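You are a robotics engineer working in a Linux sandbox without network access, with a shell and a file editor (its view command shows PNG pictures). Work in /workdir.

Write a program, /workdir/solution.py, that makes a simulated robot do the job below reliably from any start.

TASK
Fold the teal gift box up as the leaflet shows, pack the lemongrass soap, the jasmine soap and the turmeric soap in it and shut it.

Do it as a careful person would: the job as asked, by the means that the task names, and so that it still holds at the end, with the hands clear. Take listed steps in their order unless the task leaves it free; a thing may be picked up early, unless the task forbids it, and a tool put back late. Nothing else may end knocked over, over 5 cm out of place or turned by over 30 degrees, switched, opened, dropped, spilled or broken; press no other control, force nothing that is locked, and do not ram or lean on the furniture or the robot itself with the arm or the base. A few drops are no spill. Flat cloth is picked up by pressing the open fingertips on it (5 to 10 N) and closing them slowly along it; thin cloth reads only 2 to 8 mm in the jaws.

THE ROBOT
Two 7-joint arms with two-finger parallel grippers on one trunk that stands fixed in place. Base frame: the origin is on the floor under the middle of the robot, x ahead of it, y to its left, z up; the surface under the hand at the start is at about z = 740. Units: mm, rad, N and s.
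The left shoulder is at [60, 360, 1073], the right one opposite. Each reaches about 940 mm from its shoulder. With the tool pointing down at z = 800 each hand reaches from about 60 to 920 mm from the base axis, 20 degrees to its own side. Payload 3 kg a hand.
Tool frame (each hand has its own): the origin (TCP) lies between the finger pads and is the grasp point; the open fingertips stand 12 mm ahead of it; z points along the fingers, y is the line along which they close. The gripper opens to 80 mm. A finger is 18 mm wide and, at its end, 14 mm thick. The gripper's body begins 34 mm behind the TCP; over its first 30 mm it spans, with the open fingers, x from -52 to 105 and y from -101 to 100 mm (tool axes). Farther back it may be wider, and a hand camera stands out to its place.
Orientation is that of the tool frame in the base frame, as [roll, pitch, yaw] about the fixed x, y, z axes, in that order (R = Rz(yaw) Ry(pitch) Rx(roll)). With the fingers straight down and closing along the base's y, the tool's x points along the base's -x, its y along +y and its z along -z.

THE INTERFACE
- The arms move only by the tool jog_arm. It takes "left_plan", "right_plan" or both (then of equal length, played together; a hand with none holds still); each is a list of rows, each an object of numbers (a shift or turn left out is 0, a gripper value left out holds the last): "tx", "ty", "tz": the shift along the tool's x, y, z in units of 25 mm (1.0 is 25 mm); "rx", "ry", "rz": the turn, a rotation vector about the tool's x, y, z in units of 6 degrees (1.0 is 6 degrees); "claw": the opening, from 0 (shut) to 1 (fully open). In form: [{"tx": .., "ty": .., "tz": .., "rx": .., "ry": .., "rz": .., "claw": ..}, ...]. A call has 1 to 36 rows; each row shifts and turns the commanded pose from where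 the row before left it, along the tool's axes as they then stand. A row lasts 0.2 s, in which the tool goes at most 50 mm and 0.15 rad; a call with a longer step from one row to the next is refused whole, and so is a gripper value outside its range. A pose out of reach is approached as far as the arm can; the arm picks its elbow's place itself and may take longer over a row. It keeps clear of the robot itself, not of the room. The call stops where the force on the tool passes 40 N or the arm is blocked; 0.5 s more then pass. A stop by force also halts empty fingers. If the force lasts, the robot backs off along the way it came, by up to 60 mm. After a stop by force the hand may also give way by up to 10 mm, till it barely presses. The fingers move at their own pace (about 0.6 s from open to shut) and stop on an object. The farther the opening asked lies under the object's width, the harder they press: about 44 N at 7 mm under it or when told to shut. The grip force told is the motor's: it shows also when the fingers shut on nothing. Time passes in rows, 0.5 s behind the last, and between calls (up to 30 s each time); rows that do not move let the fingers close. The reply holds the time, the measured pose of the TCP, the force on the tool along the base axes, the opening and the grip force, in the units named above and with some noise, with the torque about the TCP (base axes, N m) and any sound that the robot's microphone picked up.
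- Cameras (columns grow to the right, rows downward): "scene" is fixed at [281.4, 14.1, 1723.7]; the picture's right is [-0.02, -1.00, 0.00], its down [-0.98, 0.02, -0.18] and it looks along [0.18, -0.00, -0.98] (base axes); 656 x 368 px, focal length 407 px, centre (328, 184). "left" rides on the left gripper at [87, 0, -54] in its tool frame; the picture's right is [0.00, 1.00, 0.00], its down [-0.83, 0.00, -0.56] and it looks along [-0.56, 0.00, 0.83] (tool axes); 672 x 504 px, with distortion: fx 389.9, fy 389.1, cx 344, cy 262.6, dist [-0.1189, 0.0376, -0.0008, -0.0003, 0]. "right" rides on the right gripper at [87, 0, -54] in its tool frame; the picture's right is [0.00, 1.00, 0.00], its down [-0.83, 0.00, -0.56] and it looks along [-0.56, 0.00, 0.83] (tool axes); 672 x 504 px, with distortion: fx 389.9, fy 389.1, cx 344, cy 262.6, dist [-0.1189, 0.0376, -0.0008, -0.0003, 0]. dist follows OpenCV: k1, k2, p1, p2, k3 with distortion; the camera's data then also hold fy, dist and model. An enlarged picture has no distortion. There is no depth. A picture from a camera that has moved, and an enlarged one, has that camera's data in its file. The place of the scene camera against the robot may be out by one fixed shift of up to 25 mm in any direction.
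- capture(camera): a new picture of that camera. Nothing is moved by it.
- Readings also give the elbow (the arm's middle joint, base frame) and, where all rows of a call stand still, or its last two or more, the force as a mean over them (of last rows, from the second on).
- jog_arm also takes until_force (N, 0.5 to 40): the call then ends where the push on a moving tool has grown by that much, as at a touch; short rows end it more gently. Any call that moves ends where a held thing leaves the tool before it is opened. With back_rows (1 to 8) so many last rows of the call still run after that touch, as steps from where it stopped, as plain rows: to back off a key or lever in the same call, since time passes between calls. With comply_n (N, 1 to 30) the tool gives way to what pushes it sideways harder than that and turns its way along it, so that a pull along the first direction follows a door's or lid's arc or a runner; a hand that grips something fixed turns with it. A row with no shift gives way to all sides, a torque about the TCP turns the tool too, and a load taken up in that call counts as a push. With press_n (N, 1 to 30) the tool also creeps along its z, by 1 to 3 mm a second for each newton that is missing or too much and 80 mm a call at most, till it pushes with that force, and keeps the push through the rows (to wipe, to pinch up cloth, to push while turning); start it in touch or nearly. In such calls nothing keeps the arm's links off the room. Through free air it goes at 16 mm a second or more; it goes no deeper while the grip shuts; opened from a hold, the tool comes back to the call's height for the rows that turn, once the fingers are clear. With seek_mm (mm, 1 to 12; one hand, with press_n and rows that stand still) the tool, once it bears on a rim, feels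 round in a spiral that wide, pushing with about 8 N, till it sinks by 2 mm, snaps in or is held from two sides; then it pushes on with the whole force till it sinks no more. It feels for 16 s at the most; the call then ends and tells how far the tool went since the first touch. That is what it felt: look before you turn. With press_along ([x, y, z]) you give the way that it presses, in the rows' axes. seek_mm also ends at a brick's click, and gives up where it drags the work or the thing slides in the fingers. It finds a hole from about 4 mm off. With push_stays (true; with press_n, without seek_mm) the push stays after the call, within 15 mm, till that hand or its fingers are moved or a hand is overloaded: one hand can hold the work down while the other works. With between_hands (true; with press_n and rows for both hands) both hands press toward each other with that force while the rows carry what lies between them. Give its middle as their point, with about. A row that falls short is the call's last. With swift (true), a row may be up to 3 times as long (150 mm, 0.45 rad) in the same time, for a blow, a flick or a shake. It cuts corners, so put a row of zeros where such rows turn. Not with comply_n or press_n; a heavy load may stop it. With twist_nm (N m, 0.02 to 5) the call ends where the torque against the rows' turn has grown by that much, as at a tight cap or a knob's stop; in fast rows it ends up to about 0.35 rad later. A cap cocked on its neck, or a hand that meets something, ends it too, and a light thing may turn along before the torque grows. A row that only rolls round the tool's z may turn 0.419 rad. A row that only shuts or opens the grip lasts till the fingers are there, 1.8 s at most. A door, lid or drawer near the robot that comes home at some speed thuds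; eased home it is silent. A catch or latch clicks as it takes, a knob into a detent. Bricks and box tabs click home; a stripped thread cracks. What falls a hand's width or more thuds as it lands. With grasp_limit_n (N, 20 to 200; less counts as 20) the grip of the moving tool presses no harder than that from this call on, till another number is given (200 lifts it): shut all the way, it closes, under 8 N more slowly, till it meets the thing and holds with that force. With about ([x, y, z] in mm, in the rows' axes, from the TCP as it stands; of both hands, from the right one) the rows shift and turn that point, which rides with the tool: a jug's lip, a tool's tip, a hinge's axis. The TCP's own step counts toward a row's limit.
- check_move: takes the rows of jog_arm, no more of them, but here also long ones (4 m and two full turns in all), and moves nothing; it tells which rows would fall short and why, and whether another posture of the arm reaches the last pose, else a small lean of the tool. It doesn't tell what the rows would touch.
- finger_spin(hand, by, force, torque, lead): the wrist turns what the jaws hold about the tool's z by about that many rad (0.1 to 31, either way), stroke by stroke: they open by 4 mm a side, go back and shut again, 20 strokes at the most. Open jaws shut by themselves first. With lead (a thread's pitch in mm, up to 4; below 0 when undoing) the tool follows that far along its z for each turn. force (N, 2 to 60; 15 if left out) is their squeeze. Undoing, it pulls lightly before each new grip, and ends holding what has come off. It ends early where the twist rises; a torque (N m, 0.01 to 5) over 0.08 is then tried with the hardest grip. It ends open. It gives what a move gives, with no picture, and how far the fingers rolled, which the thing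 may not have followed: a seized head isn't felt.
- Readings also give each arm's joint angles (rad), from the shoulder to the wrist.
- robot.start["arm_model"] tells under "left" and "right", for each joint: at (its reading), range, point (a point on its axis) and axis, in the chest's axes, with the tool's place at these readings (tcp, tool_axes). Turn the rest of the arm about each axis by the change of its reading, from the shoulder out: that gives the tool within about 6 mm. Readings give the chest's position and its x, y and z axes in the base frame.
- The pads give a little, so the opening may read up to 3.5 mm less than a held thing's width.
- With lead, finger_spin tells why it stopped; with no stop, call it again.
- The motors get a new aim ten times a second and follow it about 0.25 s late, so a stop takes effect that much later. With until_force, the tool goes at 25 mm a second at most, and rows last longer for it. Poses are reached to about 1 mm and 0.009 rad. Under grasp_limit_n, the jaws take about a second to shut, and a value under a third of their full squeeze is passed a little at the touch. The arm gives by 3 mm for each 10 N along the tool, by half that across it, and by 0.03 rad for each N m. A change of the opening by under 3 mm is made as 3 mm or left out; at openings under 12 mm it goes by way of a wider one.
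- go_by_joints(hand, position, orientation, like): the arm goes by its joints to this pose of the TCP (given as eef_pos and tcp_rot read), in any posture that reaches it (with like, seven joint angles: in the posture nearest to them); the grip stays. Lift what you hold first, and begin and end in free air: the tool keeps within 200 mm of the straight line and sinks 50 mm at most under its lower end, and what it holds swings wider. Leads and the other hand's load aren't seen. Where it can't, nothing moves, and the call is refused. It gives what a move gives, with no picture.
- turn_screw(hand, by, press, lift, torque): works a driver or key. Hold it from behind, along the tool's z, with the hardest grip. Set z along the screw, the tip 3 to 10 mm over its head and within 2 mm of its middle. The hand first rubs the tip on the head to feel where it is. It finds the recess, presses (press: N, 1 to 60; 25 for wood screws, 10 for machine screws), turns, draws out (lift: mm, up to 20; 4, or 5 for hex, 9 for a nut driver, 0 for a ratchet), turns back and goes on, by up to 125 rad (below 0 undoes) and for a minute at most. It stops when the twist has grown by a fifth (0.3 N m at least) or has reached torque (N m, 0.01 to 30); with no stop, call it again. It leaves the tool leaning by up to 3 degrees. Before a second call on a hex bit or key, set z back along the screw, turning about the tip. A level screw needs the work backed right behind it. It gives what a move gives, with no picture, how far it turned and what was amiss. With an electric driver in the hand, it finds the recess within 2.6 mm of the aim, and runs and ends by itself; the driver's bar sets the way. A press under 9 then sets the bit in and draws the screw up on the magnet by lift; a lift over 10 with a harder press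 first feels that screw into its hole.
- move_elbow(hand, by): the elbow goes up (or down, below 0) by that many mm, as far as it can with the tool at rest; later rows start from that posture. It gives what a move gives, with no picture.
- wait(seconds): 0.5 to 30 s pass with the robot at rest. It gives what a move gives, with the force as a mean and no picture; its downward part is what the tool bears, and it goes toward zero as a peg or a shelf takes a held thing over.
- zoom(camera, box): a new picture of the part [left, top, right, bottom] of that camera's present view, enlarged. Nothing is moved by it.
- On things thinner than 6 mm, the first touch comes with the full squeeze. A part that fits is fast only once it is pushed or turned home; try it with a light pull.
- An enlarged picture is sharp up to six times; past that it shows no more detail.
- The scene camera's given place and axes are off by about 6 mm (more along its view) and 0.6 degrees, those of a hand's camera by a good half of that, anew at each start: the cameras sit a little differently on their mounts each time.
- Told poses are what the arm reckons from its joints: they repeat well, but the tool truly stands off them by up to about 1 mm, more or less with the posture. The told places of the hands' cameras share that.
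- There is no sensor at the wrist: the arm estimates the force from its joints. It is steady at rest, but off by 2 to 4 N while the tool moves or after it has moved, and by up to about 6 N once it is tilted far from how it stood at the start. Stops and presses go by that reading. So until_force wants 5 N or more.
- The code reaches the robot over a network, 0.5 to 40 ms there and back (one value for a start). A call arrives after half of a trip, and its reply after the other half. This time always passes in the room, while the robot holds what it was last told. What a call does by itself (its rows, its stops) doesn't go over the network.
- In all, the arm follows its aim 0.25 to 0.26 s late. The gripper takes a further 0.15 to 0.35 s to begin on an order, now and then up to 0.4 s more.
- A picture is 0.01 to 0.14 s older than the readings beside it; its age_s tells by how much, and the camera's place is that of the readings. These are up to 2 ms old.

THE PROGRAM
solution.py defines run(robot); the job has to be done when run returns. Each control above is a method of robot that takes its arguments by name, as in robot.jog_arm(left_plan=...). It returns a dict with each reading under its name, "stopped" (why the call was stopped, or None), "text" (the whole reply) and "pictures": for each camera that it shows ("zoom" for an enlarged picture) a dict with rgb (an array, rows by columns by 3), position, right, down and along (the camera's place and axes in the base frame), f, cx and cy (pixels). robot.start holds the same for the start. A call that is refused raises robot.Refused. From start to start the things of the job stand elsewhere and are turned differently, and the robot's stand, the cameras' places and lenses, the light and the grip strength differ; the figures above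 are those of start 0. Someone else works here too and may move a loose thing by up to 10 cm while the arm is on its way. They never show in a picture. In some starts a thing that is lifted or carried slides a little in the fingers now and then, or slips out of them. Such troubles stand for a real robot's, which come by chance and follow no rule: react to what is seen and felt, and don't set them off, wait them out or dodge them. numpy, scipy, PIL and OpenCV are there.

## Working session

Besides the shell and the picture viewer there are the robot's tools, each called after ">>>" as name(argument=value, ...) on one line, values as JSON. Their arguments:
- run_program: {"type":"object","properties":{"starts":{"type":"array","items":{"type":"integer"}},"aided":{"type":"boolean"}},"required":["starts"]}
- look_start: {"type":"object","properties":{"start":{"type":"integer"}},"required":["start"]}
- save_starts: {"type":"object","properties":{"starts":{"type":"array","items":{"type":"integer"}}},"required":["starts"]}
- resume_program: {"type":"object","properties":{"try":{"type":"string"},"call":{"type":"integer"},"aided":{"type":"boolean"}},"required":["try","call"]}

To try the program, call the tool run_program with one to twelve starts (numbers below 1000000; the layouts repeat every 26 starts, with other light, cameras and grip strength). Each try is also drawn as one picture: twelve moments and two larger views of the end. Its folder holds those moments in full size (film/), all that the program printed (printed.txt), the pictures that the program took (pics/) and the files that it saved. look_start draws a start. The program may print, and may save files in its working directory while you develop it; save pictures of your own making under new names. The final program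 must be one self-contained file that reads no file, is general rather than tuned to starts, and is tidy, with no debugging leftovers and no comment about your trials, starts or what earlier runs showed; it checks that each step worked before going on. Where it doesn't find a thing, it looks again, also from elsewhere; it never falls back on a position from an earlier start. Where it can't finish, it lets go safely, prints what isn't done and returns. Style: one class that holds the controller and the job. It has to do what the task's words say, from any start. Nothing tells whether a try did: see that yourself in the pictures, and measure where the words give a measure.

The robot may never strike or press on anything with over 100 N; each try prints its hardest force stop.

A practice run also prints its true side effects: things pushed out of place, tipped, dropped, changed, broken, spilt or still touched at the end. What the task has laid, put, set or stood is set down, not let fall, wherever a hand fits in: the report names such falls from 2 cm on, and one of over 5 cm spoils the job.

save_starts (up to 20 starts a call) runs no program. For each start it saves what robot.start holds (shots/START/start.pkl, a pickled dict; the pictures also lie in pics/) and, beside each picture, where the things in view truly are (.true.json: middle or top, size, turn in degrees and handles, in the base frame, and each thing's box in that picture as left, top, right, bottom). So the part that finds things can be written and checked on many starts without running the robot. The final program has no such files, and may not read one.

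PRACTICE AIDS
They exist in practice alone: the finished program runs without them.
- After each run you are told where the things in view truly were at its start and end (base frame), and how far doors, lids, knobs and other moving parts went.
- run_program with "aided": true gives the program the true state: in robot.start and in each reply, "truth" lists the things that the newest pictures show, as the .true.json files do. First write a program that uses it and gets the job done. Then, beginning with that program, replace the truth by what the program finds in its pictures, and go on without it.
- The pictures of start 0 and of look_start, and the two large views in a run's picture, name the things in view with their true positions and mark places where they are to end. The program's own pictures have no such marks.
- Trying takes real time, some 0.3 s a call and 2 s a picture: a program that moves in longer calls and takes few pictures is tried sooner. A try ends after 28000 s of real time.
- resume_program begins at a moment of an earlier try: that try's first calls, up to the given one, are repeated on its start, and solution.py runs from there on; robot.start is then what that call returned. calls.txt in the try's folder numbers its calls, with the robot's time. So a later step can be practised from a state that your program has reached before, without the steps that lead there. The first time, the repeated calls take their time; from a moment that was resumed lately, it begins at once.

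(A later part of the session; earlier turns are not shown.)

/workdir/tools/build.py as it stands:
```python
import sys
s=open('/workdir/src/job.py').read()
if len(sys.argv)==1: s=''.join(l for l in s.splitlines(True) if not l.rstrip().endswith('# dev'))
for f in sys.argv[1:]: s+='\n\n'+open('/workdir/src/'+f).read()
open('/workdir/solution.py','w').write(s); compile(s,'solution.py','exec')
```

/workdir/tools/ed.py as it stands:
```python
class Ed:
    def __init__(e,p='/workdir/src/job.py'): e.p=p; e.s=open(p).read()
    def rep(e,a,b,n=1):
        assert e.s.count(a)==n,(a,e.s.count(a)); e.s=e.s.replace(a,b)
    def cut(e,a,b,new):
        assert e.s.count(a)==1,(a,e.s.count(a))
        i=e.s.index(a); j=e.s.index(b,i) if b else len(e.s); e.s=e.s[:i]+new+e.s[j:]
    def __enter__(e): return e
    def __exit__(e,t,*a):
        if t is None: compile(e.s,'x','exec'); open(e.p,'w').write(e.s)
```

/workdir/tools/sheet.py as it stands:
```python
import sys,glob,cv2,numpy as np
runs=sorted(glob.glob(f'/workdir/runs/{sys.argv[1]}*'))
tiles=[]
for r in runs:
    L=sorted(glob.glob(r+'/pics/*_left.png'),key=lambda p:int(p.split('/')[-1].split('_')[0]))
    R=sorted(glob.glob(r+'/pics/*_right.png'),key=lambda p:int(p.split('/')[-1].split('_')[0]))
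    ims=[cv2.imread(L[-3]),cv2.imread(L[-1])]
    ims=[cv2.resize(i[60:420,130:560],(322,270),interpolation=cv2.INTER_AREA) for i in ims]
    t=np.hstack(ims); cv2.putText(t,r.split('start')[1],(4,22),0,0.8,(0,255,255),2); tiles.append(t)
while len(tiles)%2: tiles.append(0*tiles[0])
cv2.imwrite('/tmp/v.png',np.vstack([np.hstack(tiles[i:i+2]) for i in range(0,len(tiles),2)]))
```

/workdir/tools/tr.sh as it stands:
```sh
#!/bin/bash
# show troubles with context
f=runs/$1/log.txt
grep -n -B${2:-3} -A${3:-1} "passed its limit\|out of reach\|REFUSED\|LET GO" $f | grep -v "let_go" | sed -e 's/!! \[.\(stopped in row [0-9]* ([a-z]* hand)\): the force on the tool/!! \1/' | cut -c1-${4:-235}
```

>>> run_program(starts=[210,211,212,213,214,215,216,217], aided=true)

```text
start 210: the program ran to its end; ended at 1165 s after 510 calls; force stops 0; side effects: none; picture: runs/096_start210/film.png
truly, at the start (base frame, mm): teal gift box middle [455.0, -158.0, 741.0], turned -93.0 degrees; lemongrass soap middle [378.0, 214.0, 752.0], turned -130.0 degrees; teal gift box inside top [457.0, -158.0, 743.0], turned -93.0 degrees; jasmine soap middle [608.0, 71.0, 752.0], turned -171.0 degrees; turmeric soap middle [564.0, -378.0, 752.0], turned 135.0 degrees; teal gift box right side middle [449.0, -274.0, 741.0], turned to 0.0 degrees (shut 90.0, open 0.0); teal gift box right back ear middle [529.0, -278.0, 741.0], turned to 0.0 degrees (shut 90.0, open 0.0); teal gift box right front ear middle [366.0, -269.0, 741.0], turned to 0.0 degrees (shut 90.0, open 0.0); teal gift box right lid wing middle [609.0, -273.0, 741.0], turned to 0.0 degrees (shut 90.0, open 0.0); teal gift box back wall middle [536.0, -163.0, 741.0], turned to -0.0 degrees (shut 90.0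, open 0.0); teal gift box front wall middle [374.0, -154.0, 741.0], turned to -0.0 degrees (shut 90.0, open 0.0); teal gift box wall top middle [351.0, -153.0, 741.0], turned to -0.0 degrees (shut 90.0, open 0.0); teal gift box left lid wing middle [620.0, -61.0, 741.0], turned to 0.0 degrees (shut 90.0, open 0.0); teal gift box left back ear middle [542.0, -47.0, 741.0], turned to 0.0 degrees (shut 90.0, open 0.0); leaflet middle [806.0, -95.0, 873.0], turned -76.0 degrees; teal gift box lid middle [612.0, -167.0, 741.0], turned to -0.0 degrees (shut 90.0, open 0.0)
truly, at the end (base frame, mm): teal gift box middle [347.0, 1.0, 741.0], turned -93.0 degrees; teal gift box inside top [348.0, 1.0, 743.0], turned -93.0 degrees; teal gift box left lid wing middle [356.0, 92.0, 765.0], turned to 94.3 degrees (shut 90.0, open 0.0); teal gift box right lid wing middle [347.0, -90.0, 765.0], turned to 93.8 degrees (shut 90.0, open 0.0); teal gift box left side middle [352.0, 98.0, 761.0], turned to 89.5 degrees (shut 90.0, open 0.0); teal gift box right side middle [341.0, -95.0, 761.0], turned to 89.6 degrees (shut 90.0, open 0.0); teal gift box lid middle [354.0, 1.0, 779.0], turned to 94.4 degrees (shut 90.0, open 0.0); teal gift box back wall middle [409.0, -2.0, 761.0], turned to 86.8 degrees (shut 90.0, open 0.0); teal gift box wall top middle [288.0, 4.0, 781.0], turned to 84.9 degrees (shut 90.0, open 0.0); teal gift box lid flap middle [296.0, 4.0, 763.0], turned to 85.0 degrees (shut 90.0, open 0.0); teal gift box inner wall middle [292.0, 4.0, 762.0], turned to 94.0 degrees (shut 90.0, open 0.0); teal gift box front wall middle [285.0, 4.0, 761.0], turned to 89.2 degrees (shut 90.0, open 0.0); leaflet middle [806.0, -95.0, 873.0], turned -76.0 degrees
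truly, parts that move: teal gift box right side turns from 90 (shut) to 0 (open) degrees: 0 at the start, 0 to 150.2 on the way, 89.6 at the end; teal gift box right back ear turns from 90 (shut) to 0 (open) degrees: 0 at the start, -43.8 to 146.1 on the way, 89.2 at the end; teal gift box right front ear turns from 90 (shut) to 0 (open) degrees: 0 at the start, -43.9 to 145.5 on the way, 89.5 at the end; teal gift box right lid wing turns from 90 (shut) to 0 (open) degrees: 0 at the start, 0 to 159.1 on the way, 93.8 at the end; teal gift box back wall turns from 90 (shut) to 0 (open) degrees: -0 at the start, -0 to 90.6 on the way, 86.8 at the end; teal gift box front wall turns from 90 (shut) to 0 (open) degrees: -0 at the start, -0 to 90.7 on the way, 89.2 at the end; teal gift box wall top turns from 90 (shut) to 0 (open) degrees: -0 at the start, -0 to 98.1 on the way, 84.9 at the end; teal gift box left lid wing turns from 90 (shut) to 0 (open) degrees: 0 at the start, 0 to 160 on the way, 94.3 at the end
The box is folded, packed and shut.
510 calls RS90 RBE89 RFE90 RW94 BW87 FW89 WT85 LW94 LBE89 LID94 FL85 LS90 LFE90 IW94

start 211: the program ran to its end; ended at 1125 s after 501 calls; force stops 0; side effects: none; picture: runs/096_start211/film.png
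truly, at the start (base frame, mm): teal gift box middle [385.0, -37.0, 741.0], turned -106.0 degrees; lemongrass soap middle [389.0, 320.0, 752.0], turned -123.0 degrees; teal gift box inside top [387.0, -37.0, 743.0], turned -106.0 degrees; jasmine soap middle [547.0, 276.0, 752.0], turned 37.0 degrees; turmeric soap middle [344.0, -287.0, 752.0], turned 143.0 degrees; teal gift box lid flap middle [605.0, -98.0, 741.0], turned to 0.0 degrees (shut 90.0, open 0.0); teal gift box lid middle [536.0, -79.0, 741.0], turned to -0.0 degrees (shut 90.0, open 0.0); teal gift box right lid wing middle [510.0, -182.0, 741.0], turned to 0.0 degrees (shut 90.0, open 0.0); teal gift box back wall middle [463.0, -58.0, 741.0], turned to -0.0 degrees (shut 90.0, open 0.0); teal gift box right back ear middle [431.0, -170.0, 741.0], turned to 0.0 degrees (shut 90.0, open 0.0); teal gift box left lid wing middle [567.0, 23.0, 741.0], turned to 0.0 degrees (shut 90.0, open 0.0); teal gift box left back ear middle [494.0, 53.0, 741.0], turned to 0.0 degrees (shut 90.0, open 0.0); leaflet middle [799.0, 70.0, 873.0], turned -90.0 degrees; teal gift box right side middle [354.0, -148.0, 741.0], turned to 0.0 degrees (shut 90.0, open 0.0); teal gift box left side middle [416.0, 75.0, 741.0], turned to 0.0 degrees (shut 90.0, open 0.0); teal gift box front wall middle [307.0, -15.0, 741.0], turned to -0.0 degrees (shut 90.0, open 0.0)
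truly, at the end (base frame, mm): teal gift box middle [354.0, 1.0, 741.0], turned -93.0 degrees; teal gift box inside top [356.0, 1.0, 743.0], turned -93.0 degrees; teal gift box left lid wing middle [364.0, 92.0, 764.0], turned to 93.9 degrees (shut 90.0, open 0.0); teal gift box right lid wing middle [354.0, -90.0, 764.0], turned to 93.4 degrees (shut 90.0, open 0.0); teal gift box left side middle [360.0, 98.0, 761.0], turned to 89.4 degrees (shut 90.0, open 0.0); teal gift box right side middle [349.0, -95.0, 761.0], turned to 89.4 degrees (shut 90.0, open 0.0); teal gift box lid middle [361.0, 1.0, 779.0], turned to 94.9 degrees (shut 90.0, open 0.0); teal gift box back wall middle [417.0, -2.0, 761.0], turned to 87.0 degrees (shut 90.0, open 0.0); teal gift box wall top middle [296.0, 5.0, 781.0], turned to 87.1 degrees (shut 90.0, open 0.0); teal gift box lid flap middle [304.0, 4.0, 761.0], turned to 84.5 degrees (shut 90.0, open 0.0); teal gift box inner wall middle [300.0, 5.0, 762.0], turned to 91.9 degrees (shut 90.0, open 0.0); teal gift box front wall middle [292.0, 5.0, 761.0], turned to 89.2 degrees (shut 90.0, open 0.0); leaflet middle [799.0, 70.0, 873.0], turned -90.0 degrees
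truly, parts that move: teal gift box lid flap turns from 90 (shut) to 0 (open) degrees: 0 at the start, 0 to 110.5 on the way, 84.5 at the end; teal gift box lid turns from 90 (shut) to 0 (open) degrees: -0 at the start, -0.1 to 94.9 on the way, 94.9 at the end; teal gift box right lid wing turns from 90 (shut) to 0 (open) degrees: 0 at the start, 0 to 158.9 on the way, 93.4 at the end; teal gift box back wall turns from 90 (shut) to 0 (open) degrees: -0 at the start, -0 to 90.7 on the way, 87 at the end; teal gift box right back ear turns from 90 (shut) to 0 (open) degrees: 0 at the start, -36.3 to 145.5 on the way, 89.4 at the end; teal gift box left lid wing turns from 90 (shut) to 0 (open) degrees: 0 at the start, 0 to 159.6 on the way, 93.9 at the end; teal gift box left back ear turns from 90 (shut) to 0 (open) degrees: 0 at the start, -41.4 to 145 on the way, 89.2 at the end; teal gift box right side turns from 90 (shut) to 0 (open) degrees: 0 at the start, 0 to 148.3 on the way, 89.4 at the end
The box is folded, packed and shut.
501 calls FL84 LID95 RW93 BW87 RBE89 LW94 LBE89 RS89 LS89 FW89 WT87 LFE90 IW92 RFE90

start 212: the program ran to its end; ended at 1022 s after 444 calls; force stops 0; side effects: none; picture: runs/096_start212/film.png
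truly, at the start (base frame, mm): teal gift box middle [491.0, -46.0, 741.0], turned -41.0 degrees; lemongrass soap middle [496.0, 284.0, 752.0], turned -173.0 degrees; teal gift box inside top [492.0, -45.0, 743.0], turned -41.0 degrees; jasmine soap middle [633.0, 313.0, 752.0], turned -93.0 degrees; turmeric soap middle [558.0, -288.0, 752.0], turned 55.0 degrees; teal gift box right front ear middle [525.0, -184.0, 741.0], turned to 0.0 degrees (shut 90.0, open 0.0); teal gift box inner wall middle [409.0, -142.0, 741.0], turned to 0.0 degrees (shut 90.0, open 0.0); teal gift box wall top middle [423.0, -125.0, 741.0], turned to -0.0 degrees (shut 90.0, open 0.0); teal gift box front wall middle [438.0, -107.0, 741.0], turned to -0.0 degrees (shut 90.0, open 0.0); teal gift box right side middle [579.0, -122.0, 741.0], turned to 0.0 degrees (shut 90.0, open 0.0); teal gift box left lid wing middle [515.0, 144.0, 741.0], turned to 0.0 degrees (shut 90.0, open 0.0); teal gift box left back ear middle [456.0, 91.0, 741.0], turned to 0.0 degrees (shut 90.0, open 0.0); teal gift box right back ear middle [632.0, -61.0, 741.0], turned to 0.0 degrees (shut 90.0, open 0.0); teal gift box left front ear middle [350.0, -33.0, 741.0], turned to 0.0 degrees (shut 90.0, open 0.0); teal gift box back wall middle [544.0, 16.0, 741.0], turned to -0.0 degrees (shut 90.0, open 0.0); teal gift box lid flap middle [641.0, 127.0, 741.0], turned to 0.0 degrees (shut 90.0, open 0.0)
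truly, at the end (base frame, mm): teal gift box middle [438.0, 1.0, 741.0], turned -92.0 degrees; teal gift box inside top [440.0, 1.0, 743.0], turned -92.0 degrees; teal gift box right lid wing middle [440.0, -91.0, 765.0], turned to 92.5 degrees (shut 90.0, open 0.0); teal gift box left lid wing middle [446.0, 92.0, 765.0], turned to 91.7 degrees (shut 90.0, open 0.0); teal gift box right side middle [435.0, -96.0, 761.0], turned to 89.2 degrees (shut 90.0, open 0.0); teal gift box left side middle [442.0, 97.0, 761.0], turned to 89.2 degrees (shut 90.0, open 0.0); teal gift box left back ear middle [499.0, 73.0, 761.0], turned to 89.2 degrees (shut 90.0, open 0.0); teal gift box lid middle [445.0, 1.0, 779.0], turned to 94.4 degrees (shut 90.0, open 0.0); teal gift box back wall middle [501.0, -1.0, 761.0], turned to 86.8 degrees (shut 90.0, open 0.0); teal gift box wall top middle [380.0, 3.0, 781.0], turned to 87.4 degrees (shut 90.0, open 0.0); teal gift box lid flap middle [388.0, 3.0, 763.0], turned to 84.9 degrees (shut 90.0, open 0.0); teal gift box inner wall middle [384.0, 3.0, 762.0], turned to 91.6 degrees (shut 90.0, open 0.0); teal gift box front wall middle [376.0, 3.0, 761.0], turned to 89.2 degrees (shut 90.0, open 0.0); leaflet middle [894.0, -121.0, 873.0], turned -89.0 degrees
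truly, parts that move: teal gift box right front ear turns from 90 (shut) to 0 (open) degrees: 0 at the start, -34.6 to 145.7 on the way, 89.5 at the end; teal gift box inner wall turns from 90 (shut) to 0 (open) degrees: 0 at the start, -1.2 to 108.8 on the way, 91.6 at the end; teal gift box wall top turns from 90 (shut) to 0 (open) degrees: -0 at the start, -0 to 98.2 on the way, 87.4 at the end; teal gift box front wall turns from 90 (shut) to 0 (open) degrees: -0 at the start, -0 to 90.7 on the way, 89.2 at the end; teal gift box right side turns from 90 (shut) to 0 (open) degrees: 0 at the start, 0 to 147.9 on the way, 89.2 at the end; teal gift box left lid wing turns from 90 (shut) to 0 (open) degrees: 0 at the start, 0 to 156.2 on the way, 91.7 at the end; teal gift box left back ear turns from 90 (shut) to 0 (open) degrees: 0 at the start, -31.7 to 145.7 on the way, 89.2 at the end; teal gift box right back ear turns from 90 (shut) to 0 (open) degrees: 0 at the start, -34.5 to 145.4 on the way, 89.2 at the end
The box is folded, packed and shut.
444 calls RFE90 IW92 WT87 FW89 RS89 LW92 LBE89 RBE89 LFE90 BW87 FL85 LID94 LS89 RW92

start 213: the program ran to its end; ended at 1312 s after 587 calls; force stops 1, the hardest at 40 N; side effects: none; picture: runs/096_start213/film.png
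truly, at the start (base frame, mm): teal gift box middle [438.0, -41.0, 741.0], turned 103.0 degrees; lemongrass soap middle [280.0, 259.0, 752.0], turned -59.0 degrees; teal gift box inside top [436.0, -41.0, 743.0], turned 103.0 degrees; jasmine soap middle [514.0, 263.0, 752.0], turned -29.0 degrees; turmeric soap middle [488.0, -206.0, 752.0], turned 71.0 degrees; teal gift box left front ear middle [545.0, -135.0, 741.0], turned to 0.0 degrees (shut 90.0, open 0.0); teal gift box left side middle [465.0, -154.0, 741.0], turned to 0.0 degrees (shut 90.0, open 0.0); leaflet middle [777.0, 6.0, 873.0], turned -99.0 degrees; teal gift box right front ear middle [492.0, 91.0, 741.0], turned to 0.0 degrees (shut 90.0, open 0.0); teal gift box left back ear middle [386.0, -172.0, 741.0], turned to 0.0 degrees (shut 90.0, open 0.0); teal gift box inner wall middle [561.0, -12.0, 741.0], turned to 0.0 degrees (shut 90.0, open 0.0); teal gift box wall top middle [539.0, -17.0, 741.0], turned to -0.0 degrees (shut 90.0, open 0.0); teal gift box front wall middle [517.0, -22.0, 741.0], turned to -0.0 degrees (shut 90.0, open 0.0); teal gift box right side middle [412.0, 72.0, 741.0], turned to 0.0 degrees (shut 90.0, open 0.0)
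truly, at the end (base frame, mm): teal gift box middle [349.0, 7.0, 741.0], turned -96.0 degrees; teal gift box inside top [351.0, 7.0, 743.0], turned -96.0 degrees; teal gift box left lid wing middle [364.0, 97.0, 765.0], turned to 94.1 degrees (shut 90.0, open 0.0); teal gift box left side middle [359.0, 103.0, 761.0], turned to 89.7 degrees (shut 90.0, open 0.0); teal gift box right lid wing middle [344.0, -84.0, 765.0], turned to 94.1 degrees (shut 90.0, open 0.0); teal gift box right back ear middle [399.0, -73.0, 761.0], turned to 89.2 degrees (shut 90.0, open 0.0); teal gift box right side middle [338.0, -89.0, 761.0], turned to 89.6 degrees (shut 90.0, open 0.0); teal gift box lid middle [356.0, 6.0, 779.0], turned to 94.6 degrees (shut 90.0, open 0.0); teal gift box wall top middle [291.0, 14.0, 781.0], turned to 89.5 degrees (shut 90.0, open 0.0); teal gift box back wall middle [411.0, 0.0, 761.0], turned to 86.9 degrees (shut 90.0, open 0.0); teal gift box lid flap middle [299.0, 13.0, 762.0], turned to 84.7 degrees (shut 90.0, open 0.0); teal gift box inner wall middle [294.0, 13.0, 761.0], turned to 89.5 degrees (shut 90.0, open 0.0); teal gift box front wall middle [287.0, 14.0, 761.0], turned to 89.2 degrees (shut 90.0, open 0.0); leaflet middle [777.0, 6.0, 873.0], turned -99.0 degrees
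truly, parts that move: teal gift box left front ear turns from 90 (shut) to 0 (open) degrees: 0 at the start, -45.1 to 145.5 on the way, 89.5 at the end; teal gift box left side turns from 90 (shut) to 0 (open) degrees: 0 at the start, 0 to 150.5 on the way, 89.7 at the end; teal gift box right front ear turns from 90 (shut) to 0 (open) degrees: 0 at the start, -41.6 to 146.2 on the way, 89.5 at the end; teal gift box left back ear turns from 90 (shut) to 0 (open) degrees: 0 at the start, -45.1 to 145.3 on the way, 89.3 at the end; teal gift box inner wall turns from 90 (shut) to 0 (open) degrees: 0 at the start, -1.2 to 109 on the way, 89.5 at the end; teal gift box wall top turns from 90 (shut) to 0 (open) degrees: -0 at the start, -0 to 98.2 on the way, 89.5 at the end; teal gift box front wall turns from 90 (shut) to 0 (open) degrees: -0 at the start, -0 to 90.7 on the way, 89.2 at the end; teal gift box right side turns from 90 (shut) to 0 (open) degrees: 0 at the start, 0 to 149.6 on the way, 89.6 at the end
While arranging things: stopped in row 24 (right hand): the force on the tool passed its limit at 40 N (the readings are from after the stop); the commanded pose is now the measured one
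The box is folded, packed and shut.
587 calls LFE90 LS90 RFE90 LBE89 IW90 WT90 FW89 RS90 BW87 RBE89 LID95 RW94 FL85 LW94

start 214: the program ran to its end; ended at 1101 s after 485 calls; force stops 0; side effects: none; picture: runs/096_start214/film.png
truly, at the start (base frame, mm): teal gift box middle [446.0, 114.0, 741.0], turned -137.0 degrees; lemongrass soap middle [296.0, 348.0, 752.0], turned -95.0 degrees; teal gift box inside top [447.0, 113.0, 743.0], turned -137.0 degrees; jasmine soap middle [401.0, 323.0, 752.0], turned 118.0 degrees; turmeric soap middle [407.0, -226.0, 752.0], turned 160.0 degrees; teal gift box lid middle [553.0, -1.0, 741.0], turned to -0.0 degrees (shut 90.0, open 0.0); teal gift box lid flap middle [601.0, -54.0, 741.0], turned to 0.0 degrees (shut 90.0, open 0.0); teal gift box back wall middle [501.0, 54.0, 741.0], turned to -0.0 degrees (shut 90.0, open 0.0); teal gift box left lid wing middle [632.0, 69.0, 741.0], turned to 0.0 degrees (shut 90.0, open 0.0); teal gift box right lid wing middle [476.0, -75.0, 741.0], turned to 0.0 degrees (shut 90.0, open 0.0); leaflet middle [796.0, 58.0, 873.0], turned -92.0 degrees; teal gift box left back ear middle [586.0, 134.0, 741.0], turned to 0.0 degrees (shut 90.0, open 0.0); teal gift box right back ear middle [416.0, -24.0, 741.0], turned to 0.0 degrees (shut 90.0, open 0.0); teal gift box left front ear middle [475.0, 253.0, 741.0], turned to 0.0 degrees (shut 90.0, open 0.0); teal gift box left side middle [531.0, 193.0, 741.0], turned to 0.0 degrees (shut 90.0, open 0.0); teal gift box right side middle [361.0, 35.0, 741.0], turned to 0.0 degrees (shut 90.0, open 0.0)
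truly, at the end (base frame, mm): teal gift box middle [347.0, -1.0, 741.0], turned -93.0 degrees; teal gift box inside top [349.0, -1.0, 743.0], turned -93.0 degrees; teal gift box left lid wing middle [356.0, 90.0, 764.0], turned to 92.0 degrees (shut 90.0, open 0.0); teal gift box right lid wing middle [347.0, -92.0, 764.0], turned to 93.7 degrees (shut 90.0, open 0.0); teal gift box left side middle [352.0, 96.0, 761.0], turned to 89.4 degrees (shut 90.0, open 0.0); teal gift box right side middle [342.0, -97.0, 761.0], turned to 89.4 degrees (shut 90.0, open 0.0); teal gift box lid middle [354.0, -1.0, 779.0], turned to 94.9 degrees (shut 90.0, open 0.0); teal gift box back wall middle [409.0, -4.0, 761.0], turned to 86.9 degrees (shut 90.0, open 0.0); teal gift box wall top middle [288.0, 2.0, 781.0], turned to 88.0 degrees (shut 90.0, open 0.0); teal gift box lid flap middle [297.0, 2.0, 762.0], turned to 84.4 degrees (shut 90.0, open 0.0); teal gift box inner wall middle [292.0, 2.0, 762.0], turned to 90.9 degrees (shut 90.0, open 0.0); teal gift box front wall middle [285.0, 2.0, 761.0], turned to 89.2 degrees (shut 90.0, open 0.0); leaflet middle [796.0, 58.0, 873.0], turned -92.0 degrees
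truly, parts that move: teal gift box lid turns from 90 (shut) to 0 (open) degrees: -0 at the start, -0.3 to 94.9 on the way, 94.9 at the end; teal gift box lid flap turns from 90 (shut) to 0 (open) degrees: 0 at the start, 0 to 102.7 on the way, 84.4 at the end; teal gift box back wall turns from 90 (shut) to 0 (open) degrees: -0 at the start, -0.2 to 90.6 on the way, 86.9 at the end; teal gift box left lid wing turns from 90 (shut) to 0 (open) degrees: 0 at the start, 0 to 156.7 on the way, 92 at the end; teal gift box right lid wing turns from 90 (shut) to 0 (open) degrees: 0 at the start, 0 to 159.5 on the way, 93.7 at the end; teal gift box left back ear turns from 90 (shut) to 0 (open) degrees: 0 at the start, -33.1 to 145.6 on the way, 89.2 at the end; teal gift box right back ear turns from 90 (shut) to 0 (open) degrees: 0 at the start, -41.4 to 145.3 on the way, 89.2 at the end; teal gift box left front ear turns from 90 (shut) to 0 (open) degrees: 0 at the start, -33.2 to 145.4 on the way, 89.5 at the end
The box is folded, packed and shut.
485 calls LID95 FL84 BW87 LW92 RW94 LBE89 RBE89 LFE90 LS89 RS89 FW89 WT88 IW91 RFE90

start 215: the program ran to its end; ended at 1336 s after 597 calls; force stops 0; side effects: none; picture: runs/096_start215/film.png
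truly, at the start (base frame, mm): teal gift box middle [489.0, -127.0, 741.0], turned 34.0 degrees; lemongrass soap middle [544.0, 174.0, 752.0], turned -31.0 degrees; teal gift box inside top [488.0, -126.0, 743.0], turned 34.0 degrees; jasmine soap middle [325.0, 148.0, 752.0], turned 38.0 degrees; turmeric soap middle [449.0, -439.0, 752.0], turned -73.0 degrees; teal gift box left front ear middle [440.0, -261.0, 741.0], turned to 0.0 degrees (shut 90.0, open 0.0); teal gift box right lid wing middle [486.0, 65.0, 741.0], turned to 0.0 degrees (shut 90.0, open 0.0); teal gift box right back ear middle [539.0, 5.0, 741.0], turned to 0.0 degrees (shut 90.0, open 0.0); teal gift box left side middle [393.0, -193.0, 741.0], turned to 0.0 degrees (shut 90.0, open 0.0); teal gift box inner wall middle [561.0, -232.0, 741.0], turned to 0.0 degrees (shut 90.0, open 0.0); teal gift box wall top middle [548.0, -213.0, 741.0], turned to -0.0 degrees (shut 90.0, open 0.0); teal gift box front wall middle [535.0, -194.0, 741.0], turned to -0.0 degrees (shut 90.0, open 0.0); teal gift box lid flap middle [360.0, 62.0, 741.0], turned to 0.0 degrees (shut 90.0, open 0.0); teal gift box lid middle [400.0, 2.0, 741.0], turned to -0.0 degrees (shut 90.0, open 0.0); teal gift box right side middle [585.0, -61.0, 741.0], turned to 0.0 degrees (shut 90.0, open 0.0); teal gift box back wall middle [443.0, -60.0, 741.0], turned to -0.0 degrees (shut 90.0, open 0.0)
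truly, at the end (base frame, mm): teal gift box middle [363.0, 2.0, 741.0], turned -93.0 degrees; teal gift box inside top [365.0, 2.0, 743.0], turned -93.0 degrees; teal gift box left lid wing middle [373.0, 93.0, 764.0], turned to 94.2 degrees (shut 90.0, open 0.0); teal gift box right lid wing middle [363.0, -89.0, 764.0], turned to 93.4 degrees (shut 90.0, open 0.0); teal gift box left side middle [369.0, 99.0, 761.0], turned to 89.5 degrees (shut 90.0, open 0.0); teal gift box right side middle [358.0, -95.0, 761.0], turned to 89.4 degrees (shut 90.0, open 0.0); teal gift box lid middle [370.0, 2.0, 779.0], turned to 94.9 degrees (shut 90.0, open 0.0); teal gift box back wall middle [426.0, -2.0, 761.0], turned to 86.9 degrees (shut 90.0, open 0.0); teal gift box wall top middle [305.0, 5.0, 781.0], turned to 86.5 degrees (shut 90.0, open 0.0); teal gift box lid flap middle [313.0, 5.0, 762.0], turned to 84.4 degrees (shut 90.0, open 0.0); teal gift box inner wall middle [309.0, 5.0, 762.0], turned to 92.4 degrees (shut 90.0, open 0.0); teal gift box front wall middle [301.0, 6.0, 761.0], turned to 89.2 degrees (shut 90.0, open 0.0); leaflet middle [802.0, -151.0, 873.0], turned -105.0 degrees
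truly, parts that move: teal gift box left front ear turns from 90 (shut) to 0 (open) degrees: 0 at the start, -42.3 to 145.2 on the way, 89.5 at the end; teal gift box right lid wing turns from 90 (shut) to 0 (open) degrees: 0 at the start, 0 to 158.6 on the way, 93.4 at the end; teal gift box right back ear turns from 90 (shut) to 0 (open) degrees: 0 at the start, -41.6 to 145.9 on the way, 89.2 at the end; teal gift box left side turns from 90 (shut) to 0 (open) degrees: 0 at the start, 0 to 149.8 on the way, 89.5 at the end; teal gift box inner wall turns from 90 (shut) to 0 (open) degrees: 0 at the start, -1 to 110.1 on the way, 92.4 at the end; teal gift box wall top turns from 90 (shut) to 0 (open) degrees: -0 at the start, -0 to 98.1 on the way, 86.5 at the end; teal gift box front wall turns from 90 (shut) to 0 (open) degrees: -0 at the start, -0 to 90.6 on the way, 89.2 at the end; teal gift box lid flap turns from 90 (shut) to 0 (open) degrees: 0 at the start, 0 to 105.6 on the way, 84.4 at the end
Trying again: the lemongrass soap is not in the fingers
The box is folded, packed and shut.
597 calls LFE90 RW93 RBE89 LS90 IW92 WT86 FW89 FL84 LID95 RS89 BW87 RFE90 LBE89 LW94

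start 216: the program ran to its end; ended at 1368 s after 618 calls; force stops 0; side effects: none; picture: runs/096_start216/film.png
truly, at the start (base frame, mm): teal gift box middle [554.0, -82.0, 741.0], turned 123.0 degrees; lemongrass soap middle [549.0, 249.0, 752.0], turned 154.0 degrees; teal gift box inside top [552.0, -83.0, 743.0], turned 123.0 degrees; jasmine soap middle [368.0, 118.0, 752.0], turned 83.0 degrees; turmeric soap middle [680.0, -289.0, 752.0], turned 15.0 degrees; teal gift box left lid wing middle [477.0, -258.0, 741.0], turned to 0.0 degrees (shut 90.0, open 0.0); teal gift box left back ear middle [549.0, -223.0, 741.0], turned to 0.0 degrees (shut 90.0, open 0.0); teal gift box lid middle [421.0, -168.0, 741.0], turned to -0.0 degrees (shut 90.0, open 0.0); teal gift box right front ear middle [560.0, 60.0, 741.0], turned to 0.0 degrees (shut 90.0, open 0.0); teal gift box lid flap middle [361.0, -206.0, 741.0], turned to 0.0 degrees (shut 90.0, open 0.0); teal gift box back wall middle [485.0, -126.0, 741.0], turned to -0.0 degrees (shut 90.0, open 0.0); teal gift box right side middle [491.0, 15.0, 741.0], turned to 0.0 degrees (shut 90.0, open 0.0); teal gift box left side middle [616.0, -180.0, 741.0], turned to 0.0 degrees (shut 90.0, open 0.0); teal gift box right back ear middle [423.0, -29.0, 741.0], turned to 0.0 degrees (shut 90.0, open 0.0); teal gift box right lid wing middle [362.0, -80.0, 741.0], turned to 0.0 degrees (shut 90.0, open 0.0); teal gift box left front ear middle [686.0, -135.0, 741.0], turned to 0.0 degrees (shut 90.0, open 0.0)
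truly, at the end (base frame, mm): teal gift box middle [397.0, 3.0, 741.0], turned -93.0 degrees; teal gift box inside top [399.0, 3.0, 743.0], turned -93.0 degrees; teal gift box left lid wing middle [407.0, 94.0, 765.0], turned to 92.9 degrees (shut 90.0, open 0.0); teal gift box right lid wing middle [397.0, -89.0, 765.0], turned to 94.0 degrees (shut 90.0, open 0.0); teal gift box left side middle [402.0, 99.0, 761.0], turned to 89.3 degrees (shut 90.0, open 0.0); teal gift box right side middle [392.0, -94.0, 761.0], turned to 89.3 degrees (shut 90.0, open 0.0); teal gift box right back ear middle [452.0, -75.0, 761.0], turned to 89.2 degrees (shut 90.0, open 0.0); teal gift box lid middle [404.0, 2.0, 779.0], turned to 94.5 degrees (shut 90.0, open 0.0); teal gift box back wall middle [460.0, -1.0, 761.0], turned to 86.9 degrees (shut 90.0, open 0.0); teal gift box wall top middle [339.0, 6.0, 781.0], turned to 85.7 degrees (shut 90.0, open 0.0); teal gift box lid flap middle [347.0, 5.0, 763.0], turned to 84.8 degrees (shut 90.0, open 0.0); teal gift box inner wall middle [343.0, 6.0, 762.0], turned to 93.3 degrees (shut 90.0, open 0.0); teal gift box front wall middle [335.0, 6.0, 761.0], turned to 89.2 degrees (shut 90.0, open 0.0)
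truly, parts that move: teal gift box left lid wing turns from 90 (shut) to 0 (open) degrees: 0 at the start, 0 to 158 on the way, 92.9 at the end; teal gift box left back ear turns from 90 (shut) to 0 (open) degrees: 0 at the start, -34.4 to 145.7 on the way, 89.2 at the end; teal gift box lid turns from 90 (shut) to 0 (open) degrees: -0 at the start, -0.3 to 94.5 on the way, 94.5 at the end; teal gift box right front ear turns from 90 (shut) to 0 (open) degrees: 0 at the start, -35 to 145 on the way, 89.5 at the end; teal gift box lid flap turns from 90 (shut) to 0 (open) degrees: 0 at the start, 0 to 103.2 on the way, 84.8 at the end; teal gift box back wall turns from 90 (shut) to 0 (open) degrees: -0 at the start, -0 to 90.6 on the way, 86.9 at the end; teal gift box right side turns from 90 (shut) to 0 (open) degrees: 0 at the start, 0 to 148 on the way, 89.3 at the end; teal gift box left side turns from 90 (shut) to 0 (open) degrees: 0 at the start, 0 to 147.9 on the way, 89.3 at the end
Trying again: a soap has slipped or met something
The box is folded, packed and shut.
618 calls LW93 LBE89 LID94 RFE90 FL85 BW87 RS89 LS89 RBE89 RW94 LFE90 FW89 WT86 IW93

start 217: the program ran to its end; ended at 1156 s after 519 calls; force stops 0; side effects: none; picture: runs/096_start217/film.png
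truly, at the start (base frame, mm): teal gift box middle [592.0, 47.0, 741.0], turned -66.0 degrees; lemongrass soap middle [552.0, 245.0, 752.0], turned 109.0 degrees; teal gift box inside top [593.0, 47.0, 743.0], turned -66.0 degrees; jasmine soap middle [662.0, 285.0, 752.0], turned -22.0 degrees; turmeric soap middle [599.0, -249.0, 752.0], turned 34.0 degrees; teal gift box left back ear middle [618.0, 185.0, 741.0], turned to 0.0 degrees (shut 90.0, open 0.0); teal gift box left side middle [545.0, 153.0, 741.0], turned to 0.0 degrees (shut 90.0, open 0.0); teal gift box right front ear middle [563.0, -93.0, 741.0], turned to 0.0 degrees (shut 90.0, open 0.0); teal gift box right side middle [639.0, -60.0, 741.0], turned to 0.0 degrees (shut 90.0, open 0.0); teal gift box left lid wing middle [695.0, 208.0, 741.0], turned to 0.0 degrees (shut 90.0, open 0.0); teal gift box left front ear middle [469.0, 119.0, 741.0], turned to 0.0 degrees (shut 90.0, open 0.0); teal gift box right back ear middle [712.0, -27.0, 741.0], turned to 0.0 degrees (shut 90.0, open 0.0); teal gift box back wall middle [666.0, 80.0, 741.0], turned to -0.0 degrees (shut 90.0, open 0.0); teal gift box right lid wing middle [781.0, 14.0, 741.0], turned to 0.0 degrees (shut 90.0, open 0.0); teal gift box front wall middle [517.0, 14.0, 741.0], turned to -0.0 degrees (shut 90.0, open 0.0); teal gift box wall top middle [496.0, 5.0, 741.0], turned to -0.0 degrees (shut 90.0, open 0.0)
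truly, at the end (base frame, mm): teal gift box middle [438.0, 1.0, 741.0], turned -92.0 degrees; teal gift box inside top [440.0, 1.0, 743.0], turned -92.0 degrees; teal gift box left lid wing middle [446.0, 93.0, 765.0], turned to 92.2 degrees (shut 90.0, open 0.0); teal gift box right lid wing middle [441.0, -90.0, 765.0], turned to 93.3 degrees (shut 90.0, open 0.0); teal gift box left side middle [441.0, 98.0, 761.0], turned to 89.2 degrees (shut 90.0, open 0.0); teal gift box right side middle [436.0, -95.0, 761.0], turned to 89.2 degrees (shut 90.0, open 0.0); teal gift box lid middle [445.0, 1.0, 779.0], turned to 94.2 degrees (shut 90.0, open 0.0); teal gift box back wall middle [501.0, 0.0, 761.0], turned to 86.9 degrees (shut 90.0, open 0.0); teal gift box wall top middle [380.0, 3.0, 781.0], turned to 82.7 degrees (shut 90.0, open 0.0); teal gift box lid flap middle [388.0, 3.0, 763.0], turned to 85.2 degrees (shut 90.0, open 0.0); teal gift box inner wall middle [384.0, 3.0, 762.0], turned to 96.1 degrees (shut 90.0, open 0.0); teal gift box front wall middle [377.0, 3.0, 761.0], turned to 89.3 degrees (shut 90.0, open 0.0)
truly, parts that move: teal gift box left back ear turns from 90 (shut) to 0 (open) degrees: 0 at the start, -27.9 to 145.9 on the way, 89.4 at the end; teal gift box left side turns from 90 (shut) to 0 (open) degrees: 0 at the start, 0 to 146.3 on the way, 89.2 at the end; teal gift box right front ear turns from 90 (shut) to 0 (open) degrees: 0 at the start, -27.9 to 145.7 on the way, 89.5 at the end; teal gift box right side turns from 90 (shut) to 0 (open) degrees: 0 at the start, 0 to 146.4 on the way, 89.2 at the end; teal gift box left lid wing turns from 90 (shut) to 0 (open) degrees: 0 at the start, 0 to 156.6 on the way, 92.2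 at the end; teal gift box left front ear turns from 90 (shut) to 0 (open) degrees: 0 at the start, -27.9 to 145.7 on the way, 89.5 at the end; teal gift box right back ear turns from 90 (shut) to 0 (open) degrees: 0 at the start, -27.9 to 146 on the way, 89.4 at the end; teal gift box back wall turns from 90 (shut) to 0 (open) degrees: -0 at the start, -0 to 90.6 on the way, 86.9 at the end
The box is folded, packed and shut.
518 calls LBE89 LS89 RFE90 RS89 LW92 LFE90 RBE89 BW87 RW93 FW89 WT83 LID94 FL85 IW96
```

```bash
cd /workdir; for s in 213 215 216; do echo "## $s"; tools/tr.sh 096_start$s 6 1 215; done; for s in 210 211 212 213 214 215 216 217; do echo -n "$s: "; grep "read TILT" runs/096_start$s/log.txt | tr -d '\n'; echo; done; ./py tools/sheet.py 096
```

```text
## 213
80-89 168s stand_by:304<slide_box:927 R[1.3 129.4 180.0]a-90 F[-2 -3 1] w80/0 s43y485 err[-1.6 0.5 -0.0] 
81-90 170s slide_box:930<arrange:977 L[-13.8 -57.9 170.2]a57 F[-1 -1 -0] w80/0 s53y498 R[110.1 58.3 169.5]a-123 F[-1 -2 -0] w80/0 s37y483 err[-1.5 0.5 -0.0] 
82-   fit [91, 92] True [(462, 476), (171, 174)] [464.1 16.2 -166.2] err[-0.8 -0.4 -0.0] sp[-0.1 0.2] 
83-93 172s slide_box:932<arrange:977 L[-13.5 -58.3 49.8]a57 F[-0 -0 -0] w12/0 s53y479 R[109.6 58.1 49.5]a-123 F[1 -1 2] w12/0 s29y407 err[-0.8 -0.4 -0.0] 
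84-94 176s land:251<slide_box:934 L[-14.5 -57.8 4.6]a57 F[-3 3 11] w11/0 s52y467 err[-0.8 -0.4 -0.0] 
85-95 180s land:251<slide_box:934 R[109.2 59.0 4.6]a-123 F[-3 -2 16] w12/0 s29y390 err[-0.8 -0.4 -0.0] 
86:96 186s slide_box:935<arrange:977 L[72.8 -78.7 5.3]a123 F[-1 2 4] w12/0 s41y445 R[21.8 83.8 5.3]a-57 F[-0 -2 1] w15/0 s45y441 err[22.8 33.8 -50.9]  !! stopped in row 24 (right hand) passed its limit at 40 N (the 
89:   LET GO
90-99 200s stand_back:308<overview:589 L[54.4 -153.3 270.2]a123 F[0 1 1] w80/0 s54y602 R[38.9 162.1 271.2]a-57 F[-0 -2 -1] w80/0 s48y536 err[28.8 30.1 -50.1] 
## 215
433-   soap lemongrass [436] True [499.3 278.7 58.2] err[0.3 -1.3 -0.8] z12
434-437 1002s grasp:821<place_soap:1241 L[131.8 278.4 45.2]a148 F[-1 -0 -0] w80/0 s-1y323 err[-0.3 -0.4 -0.1] 
435-438 1004s grasp:822<place_soap:1241 L[132.2 278.1 13.7]a148 F[0 -1 -1] w80/0 s-1y318 err[-0.3 -0.4 -0.1] 
436-439 1006s grasp:823<place_soap:1241 L[132.3 278.1 13.7]a148 F[0 -1 -1] w0/21 s-1y318 err[-0.3 -0.4 -0.1] 
439:   LET GO
440-442 1016s approach:239<stand_by:301 R[30.3 -123.8 179.9]a-90 F[0 -0 -2] w80/0 s-0y344 err[-0.3 -0.4 -0.1] 
## 216
454-457 1038s grasp:821<place_soap:1241 L[147.9 276.5 45.2]a153 F[-2 -1 0] w80/0 s-1y323 err[-0.1 -0.0 0.0] 
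455-458 1041s grasp:822<place_soap:1241 L[148.3 276.4 13.5]a153 F[-0 -2 2] w80/0 s-1y319 err[-0.1 -0.0 0.0] 
456-459 1043s grasp:823<place_soap:1241 L[148.1 276.4 13.4]a153 F[-1 -2 1] w67/31 s-1y319 err[-0.1 -0.0 0.0] 
457-460 1045s carry:830<place_soap:1254 L[111.3 251.9 45.1]a133 F[0 -1 0] w0/24 s1y323 err[-0.1 -0.0 0.0]  !! ['stopped in row 7 (left hand): the held thing left the tool; the commanded pose is now the measured one'
460:   LET GO
461-463 1054s approach:239<stand_by:301 R[30.2 -125.2 179.8]a-90 F[-0 0 -1] w80/0 s-0y330 err[-0.1 -0.0 -0.1] 
210:    read TILT 45/None BW 45/44.5   read TILT 0/None BW 42/42.7
211:    read TILT 45/None BW 45/44.8   read TILT 0/None BW 42/43.4
212:    read TILT 45/None BW 45/45.2   read TILT 0/None BW 42/43.6
213:    read TILT 45/None BW 45/45.4   read TILT 0/None BW 42/43.7
214:    read TILT 45/None BW 45/44.4   read TILT 0/None BW 42/42.9
215:    read TILT 45/None BW 45/44.4   read TILT 0/None BW 42/43.4
216:    read TILT 45/None BW 45/44.1   read TILT 0/None BW 42/43.1
217:    read TILT 45/None BW 45/44.5   read TILT 0/None BW 42/43.5
```

View /tmp/v.png

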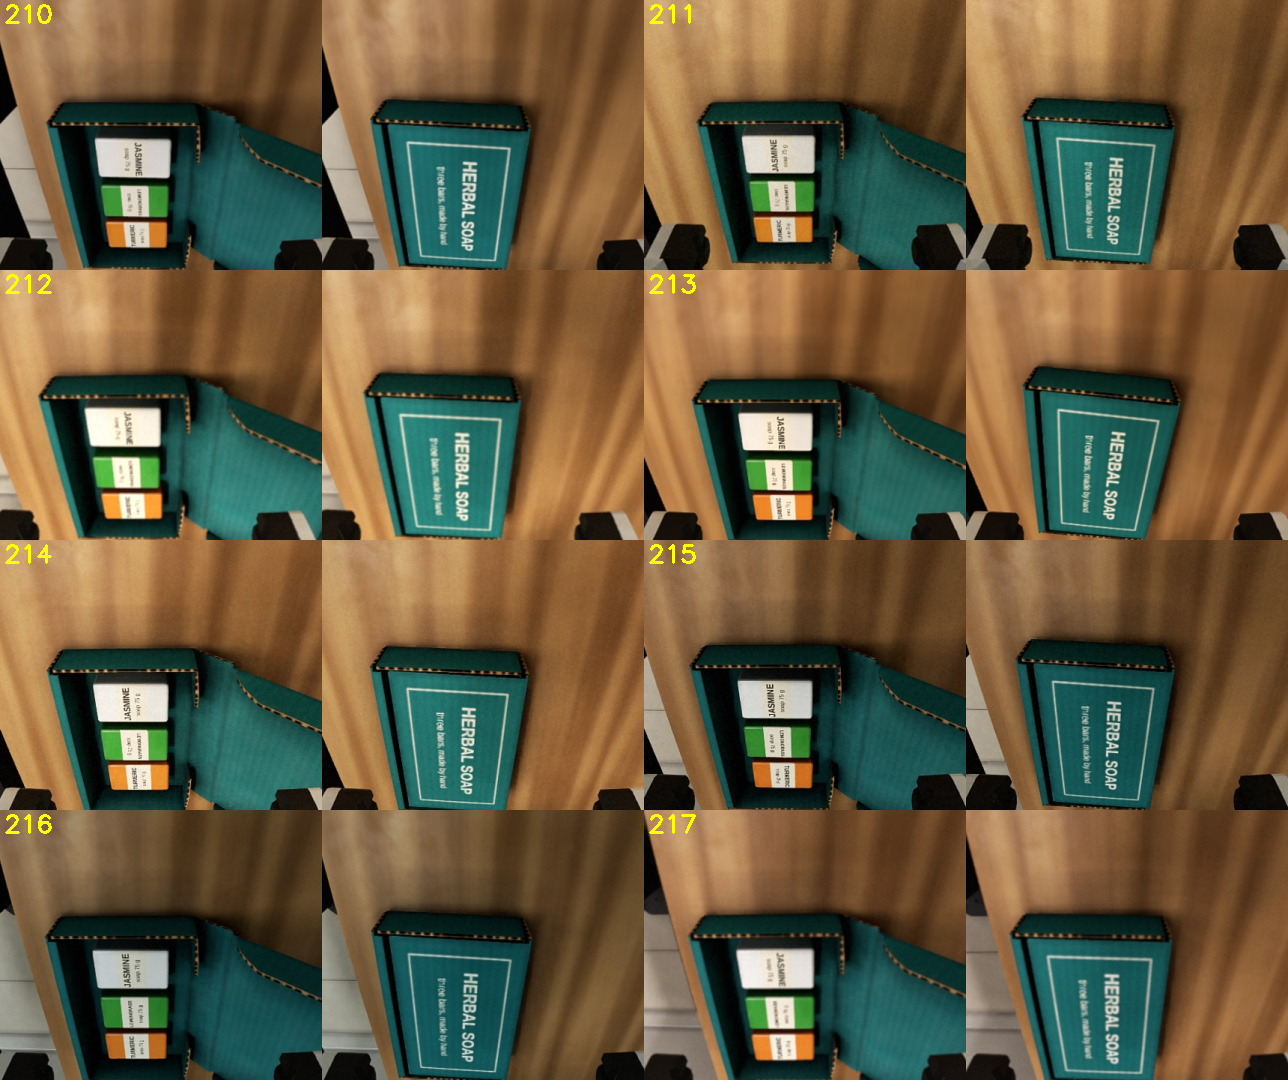

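```bash
cd /workdir && sed -n 872,880p src/job.py && ./py - <<'E'
from ed import Ed
with Ed() as e:
    e.rep('"""How the box lies: flat till its back wall is folded, then on its lid with the tray in the air, or on its floor."""',
          '"""How the box lies: flat till its back wall is folded, then on its floor, or on its lid with the tray aloft."""')
E
awk 'length>124{print FILENAME": "FNR": "length}' src/job.py; ./py tools/build.py && cp solution.py src/final_097.py && wc -l solution.py && grep -n "dev\b\|open(\|pickle\|truth\|import \|print(" solution.py; grep -n "#" solution.py | cut -c1-150
```

```text
    # ------------------------------------------------------------------ moving the box

    def stance(self):
        """How the box lies: flat till its back wall is folded, then on its lid with the tray in the air, or on its floor."""
        return "flat" if self.angle["back wall"] < 15 else "lid" if self.angle["floor"] > 15 else "floor"

    def station(self, stance=None):
        """The x at which the box is worked on: on the table, within reach, with room for the hands before the leaflet."""
1391 solution.py
8:import re
10:import cv2
11:import numpy as np
12:from scipy.optimize import least_squares, minimize
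13:from scipy.spatial.transform import Rotation
994:                print("While arranging things:", trouble)
1351:            print("Trying again:", trouble)
1384:                print(f"Giving up: {trouble}. Not done:", "; ".join(step[0] for step in steps[index:]))
1387:        print("The box is folded, packed and shut.")
16:BOARD = 3.0             # thickness of the card
17:TIP = 12.4              # from the TCP to the fingertips
18:FINGER = 13.5           # thickness of a fingertip
19:SPRING = 3.1            # N for each mm that the arm is told to sink into something firm
22:BASE = (0.0, 0.0, 0.0)  # the base frame as a place (x, y, yaw)
25:# The flat blank.  Each panel has a parent and a convex outline whose first edge is its crease.
26:# The floor turns about its back edge when the tray is tipped.
46:MIDDLE = 48.0           # u of the flat blank's middle
48:# Kinds of pixel and their colours as (ln red/green, ln blue/green).
51:BOX_WORTH = np.float32([-1, 1, -0.5, 0, 0, 0, 0])  # how far each kind speaks for the box being there
53:# Each soap's colour and the v of its place in the box, in the order of packing.
57:# The ways to grip a soap, the best first: the span between the fingers and how far they open for it.
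61:# Card springs back, so a crease is bent beyond its angle.  For each kind of panel: the angle
62:# that it should keep, how much less will do, and how far it is bent at first and at most.
65:KEPT = 0.66             # the share of any further bending that a crease keeps
67:# The shapes in which the front wall and the lid come to rest, from flat to finished.
76:# The hand's fingers, body and camera as blocks: from and to along its azimuth, half width, height over the fingertips.
133:        self.split = np.zeros(2)                              # how far each arm truly stands off the mean of both
135:        self.mount = {hand: np.zeros(6) for hand in SIDE}     # each hand camera's shift and turn
137:        self.front_edge = None                                # x of the table's near edge
138:        self.far_edge = None                                  # (y, x) along the far end of the free table
139:        self.place = np.zeros(3)                              # the box's (x, y, yaw)
141:        self.creased = []                                     # the panels whose angles are followed
143:        self.preload = {**dict.fromkeys(PANELS, 2.5), "flap": 4.5}    # how far a finger is driven against an edge
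145:        self.soaps = {}                                       # each soap's (x, y, yaw)
146:        self.on_edge = {}                                     # whether it stands on its long edge
148:        self.load = None                                      # the hand that holds a soap, and where it took it
151:    # ------------------------------------------------------------------ moving
277:        self.rise(hand, 270, 35)    # the hand dips and sways on the way
333:                if "reach" in stop or "other arm" in stop:     # too near a part of the robot itself
338:    # ------------------------------------------------------------------ pictures
350:        # The lamp's gloss pales a colour but leaves the differences of its parts.
360:        rimmed = np.zeros_like(kind)    # under strong gloss, only the rim of the orange soap differs from wood
427:    # ------------------------------------------------------------------ the box's model
583:    # ------------------------------------------------------------------ finding things
691:        if colour == WHITE:     # neither the band of another soap nor the leaflet or a wall
710:        worth = np.array([-1, -1, 0.25, -1, -1, -0.2, 0])    # white may be gloss
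712:        floor, low = (BOARD, 18) if self.in_tray(middle) else (0, 0)    # the walls hide its sides
724:        on_edge = len(views) == 1 and self.on_edge[name]    # one picture cannot tell
749:    # ------------------------------------------------------------------ moving soaps
865:        if on_edge:     # tilted past its balance, it lies down
871:    # ------------------------------------------------------------------ moving the box
1002:    # ------------------------------------------------------------------ folding
1009:        if self.aim[hand][2] < 10:      # it only shifts its hold
1041:        self.preload[name] += 0.8       # should the edge slip off, the finger presses harder next time
1176:        self.carry_tray((x, 0, 0), (92, 20), (41, 1), slant=np.interp(x, (370, 460), (0, 28)))   # the slant spares reach
1236:    # ------------------------------------------------------------------ packing and shutting
1344:    # ------------------------------------------------------------------ the job
```

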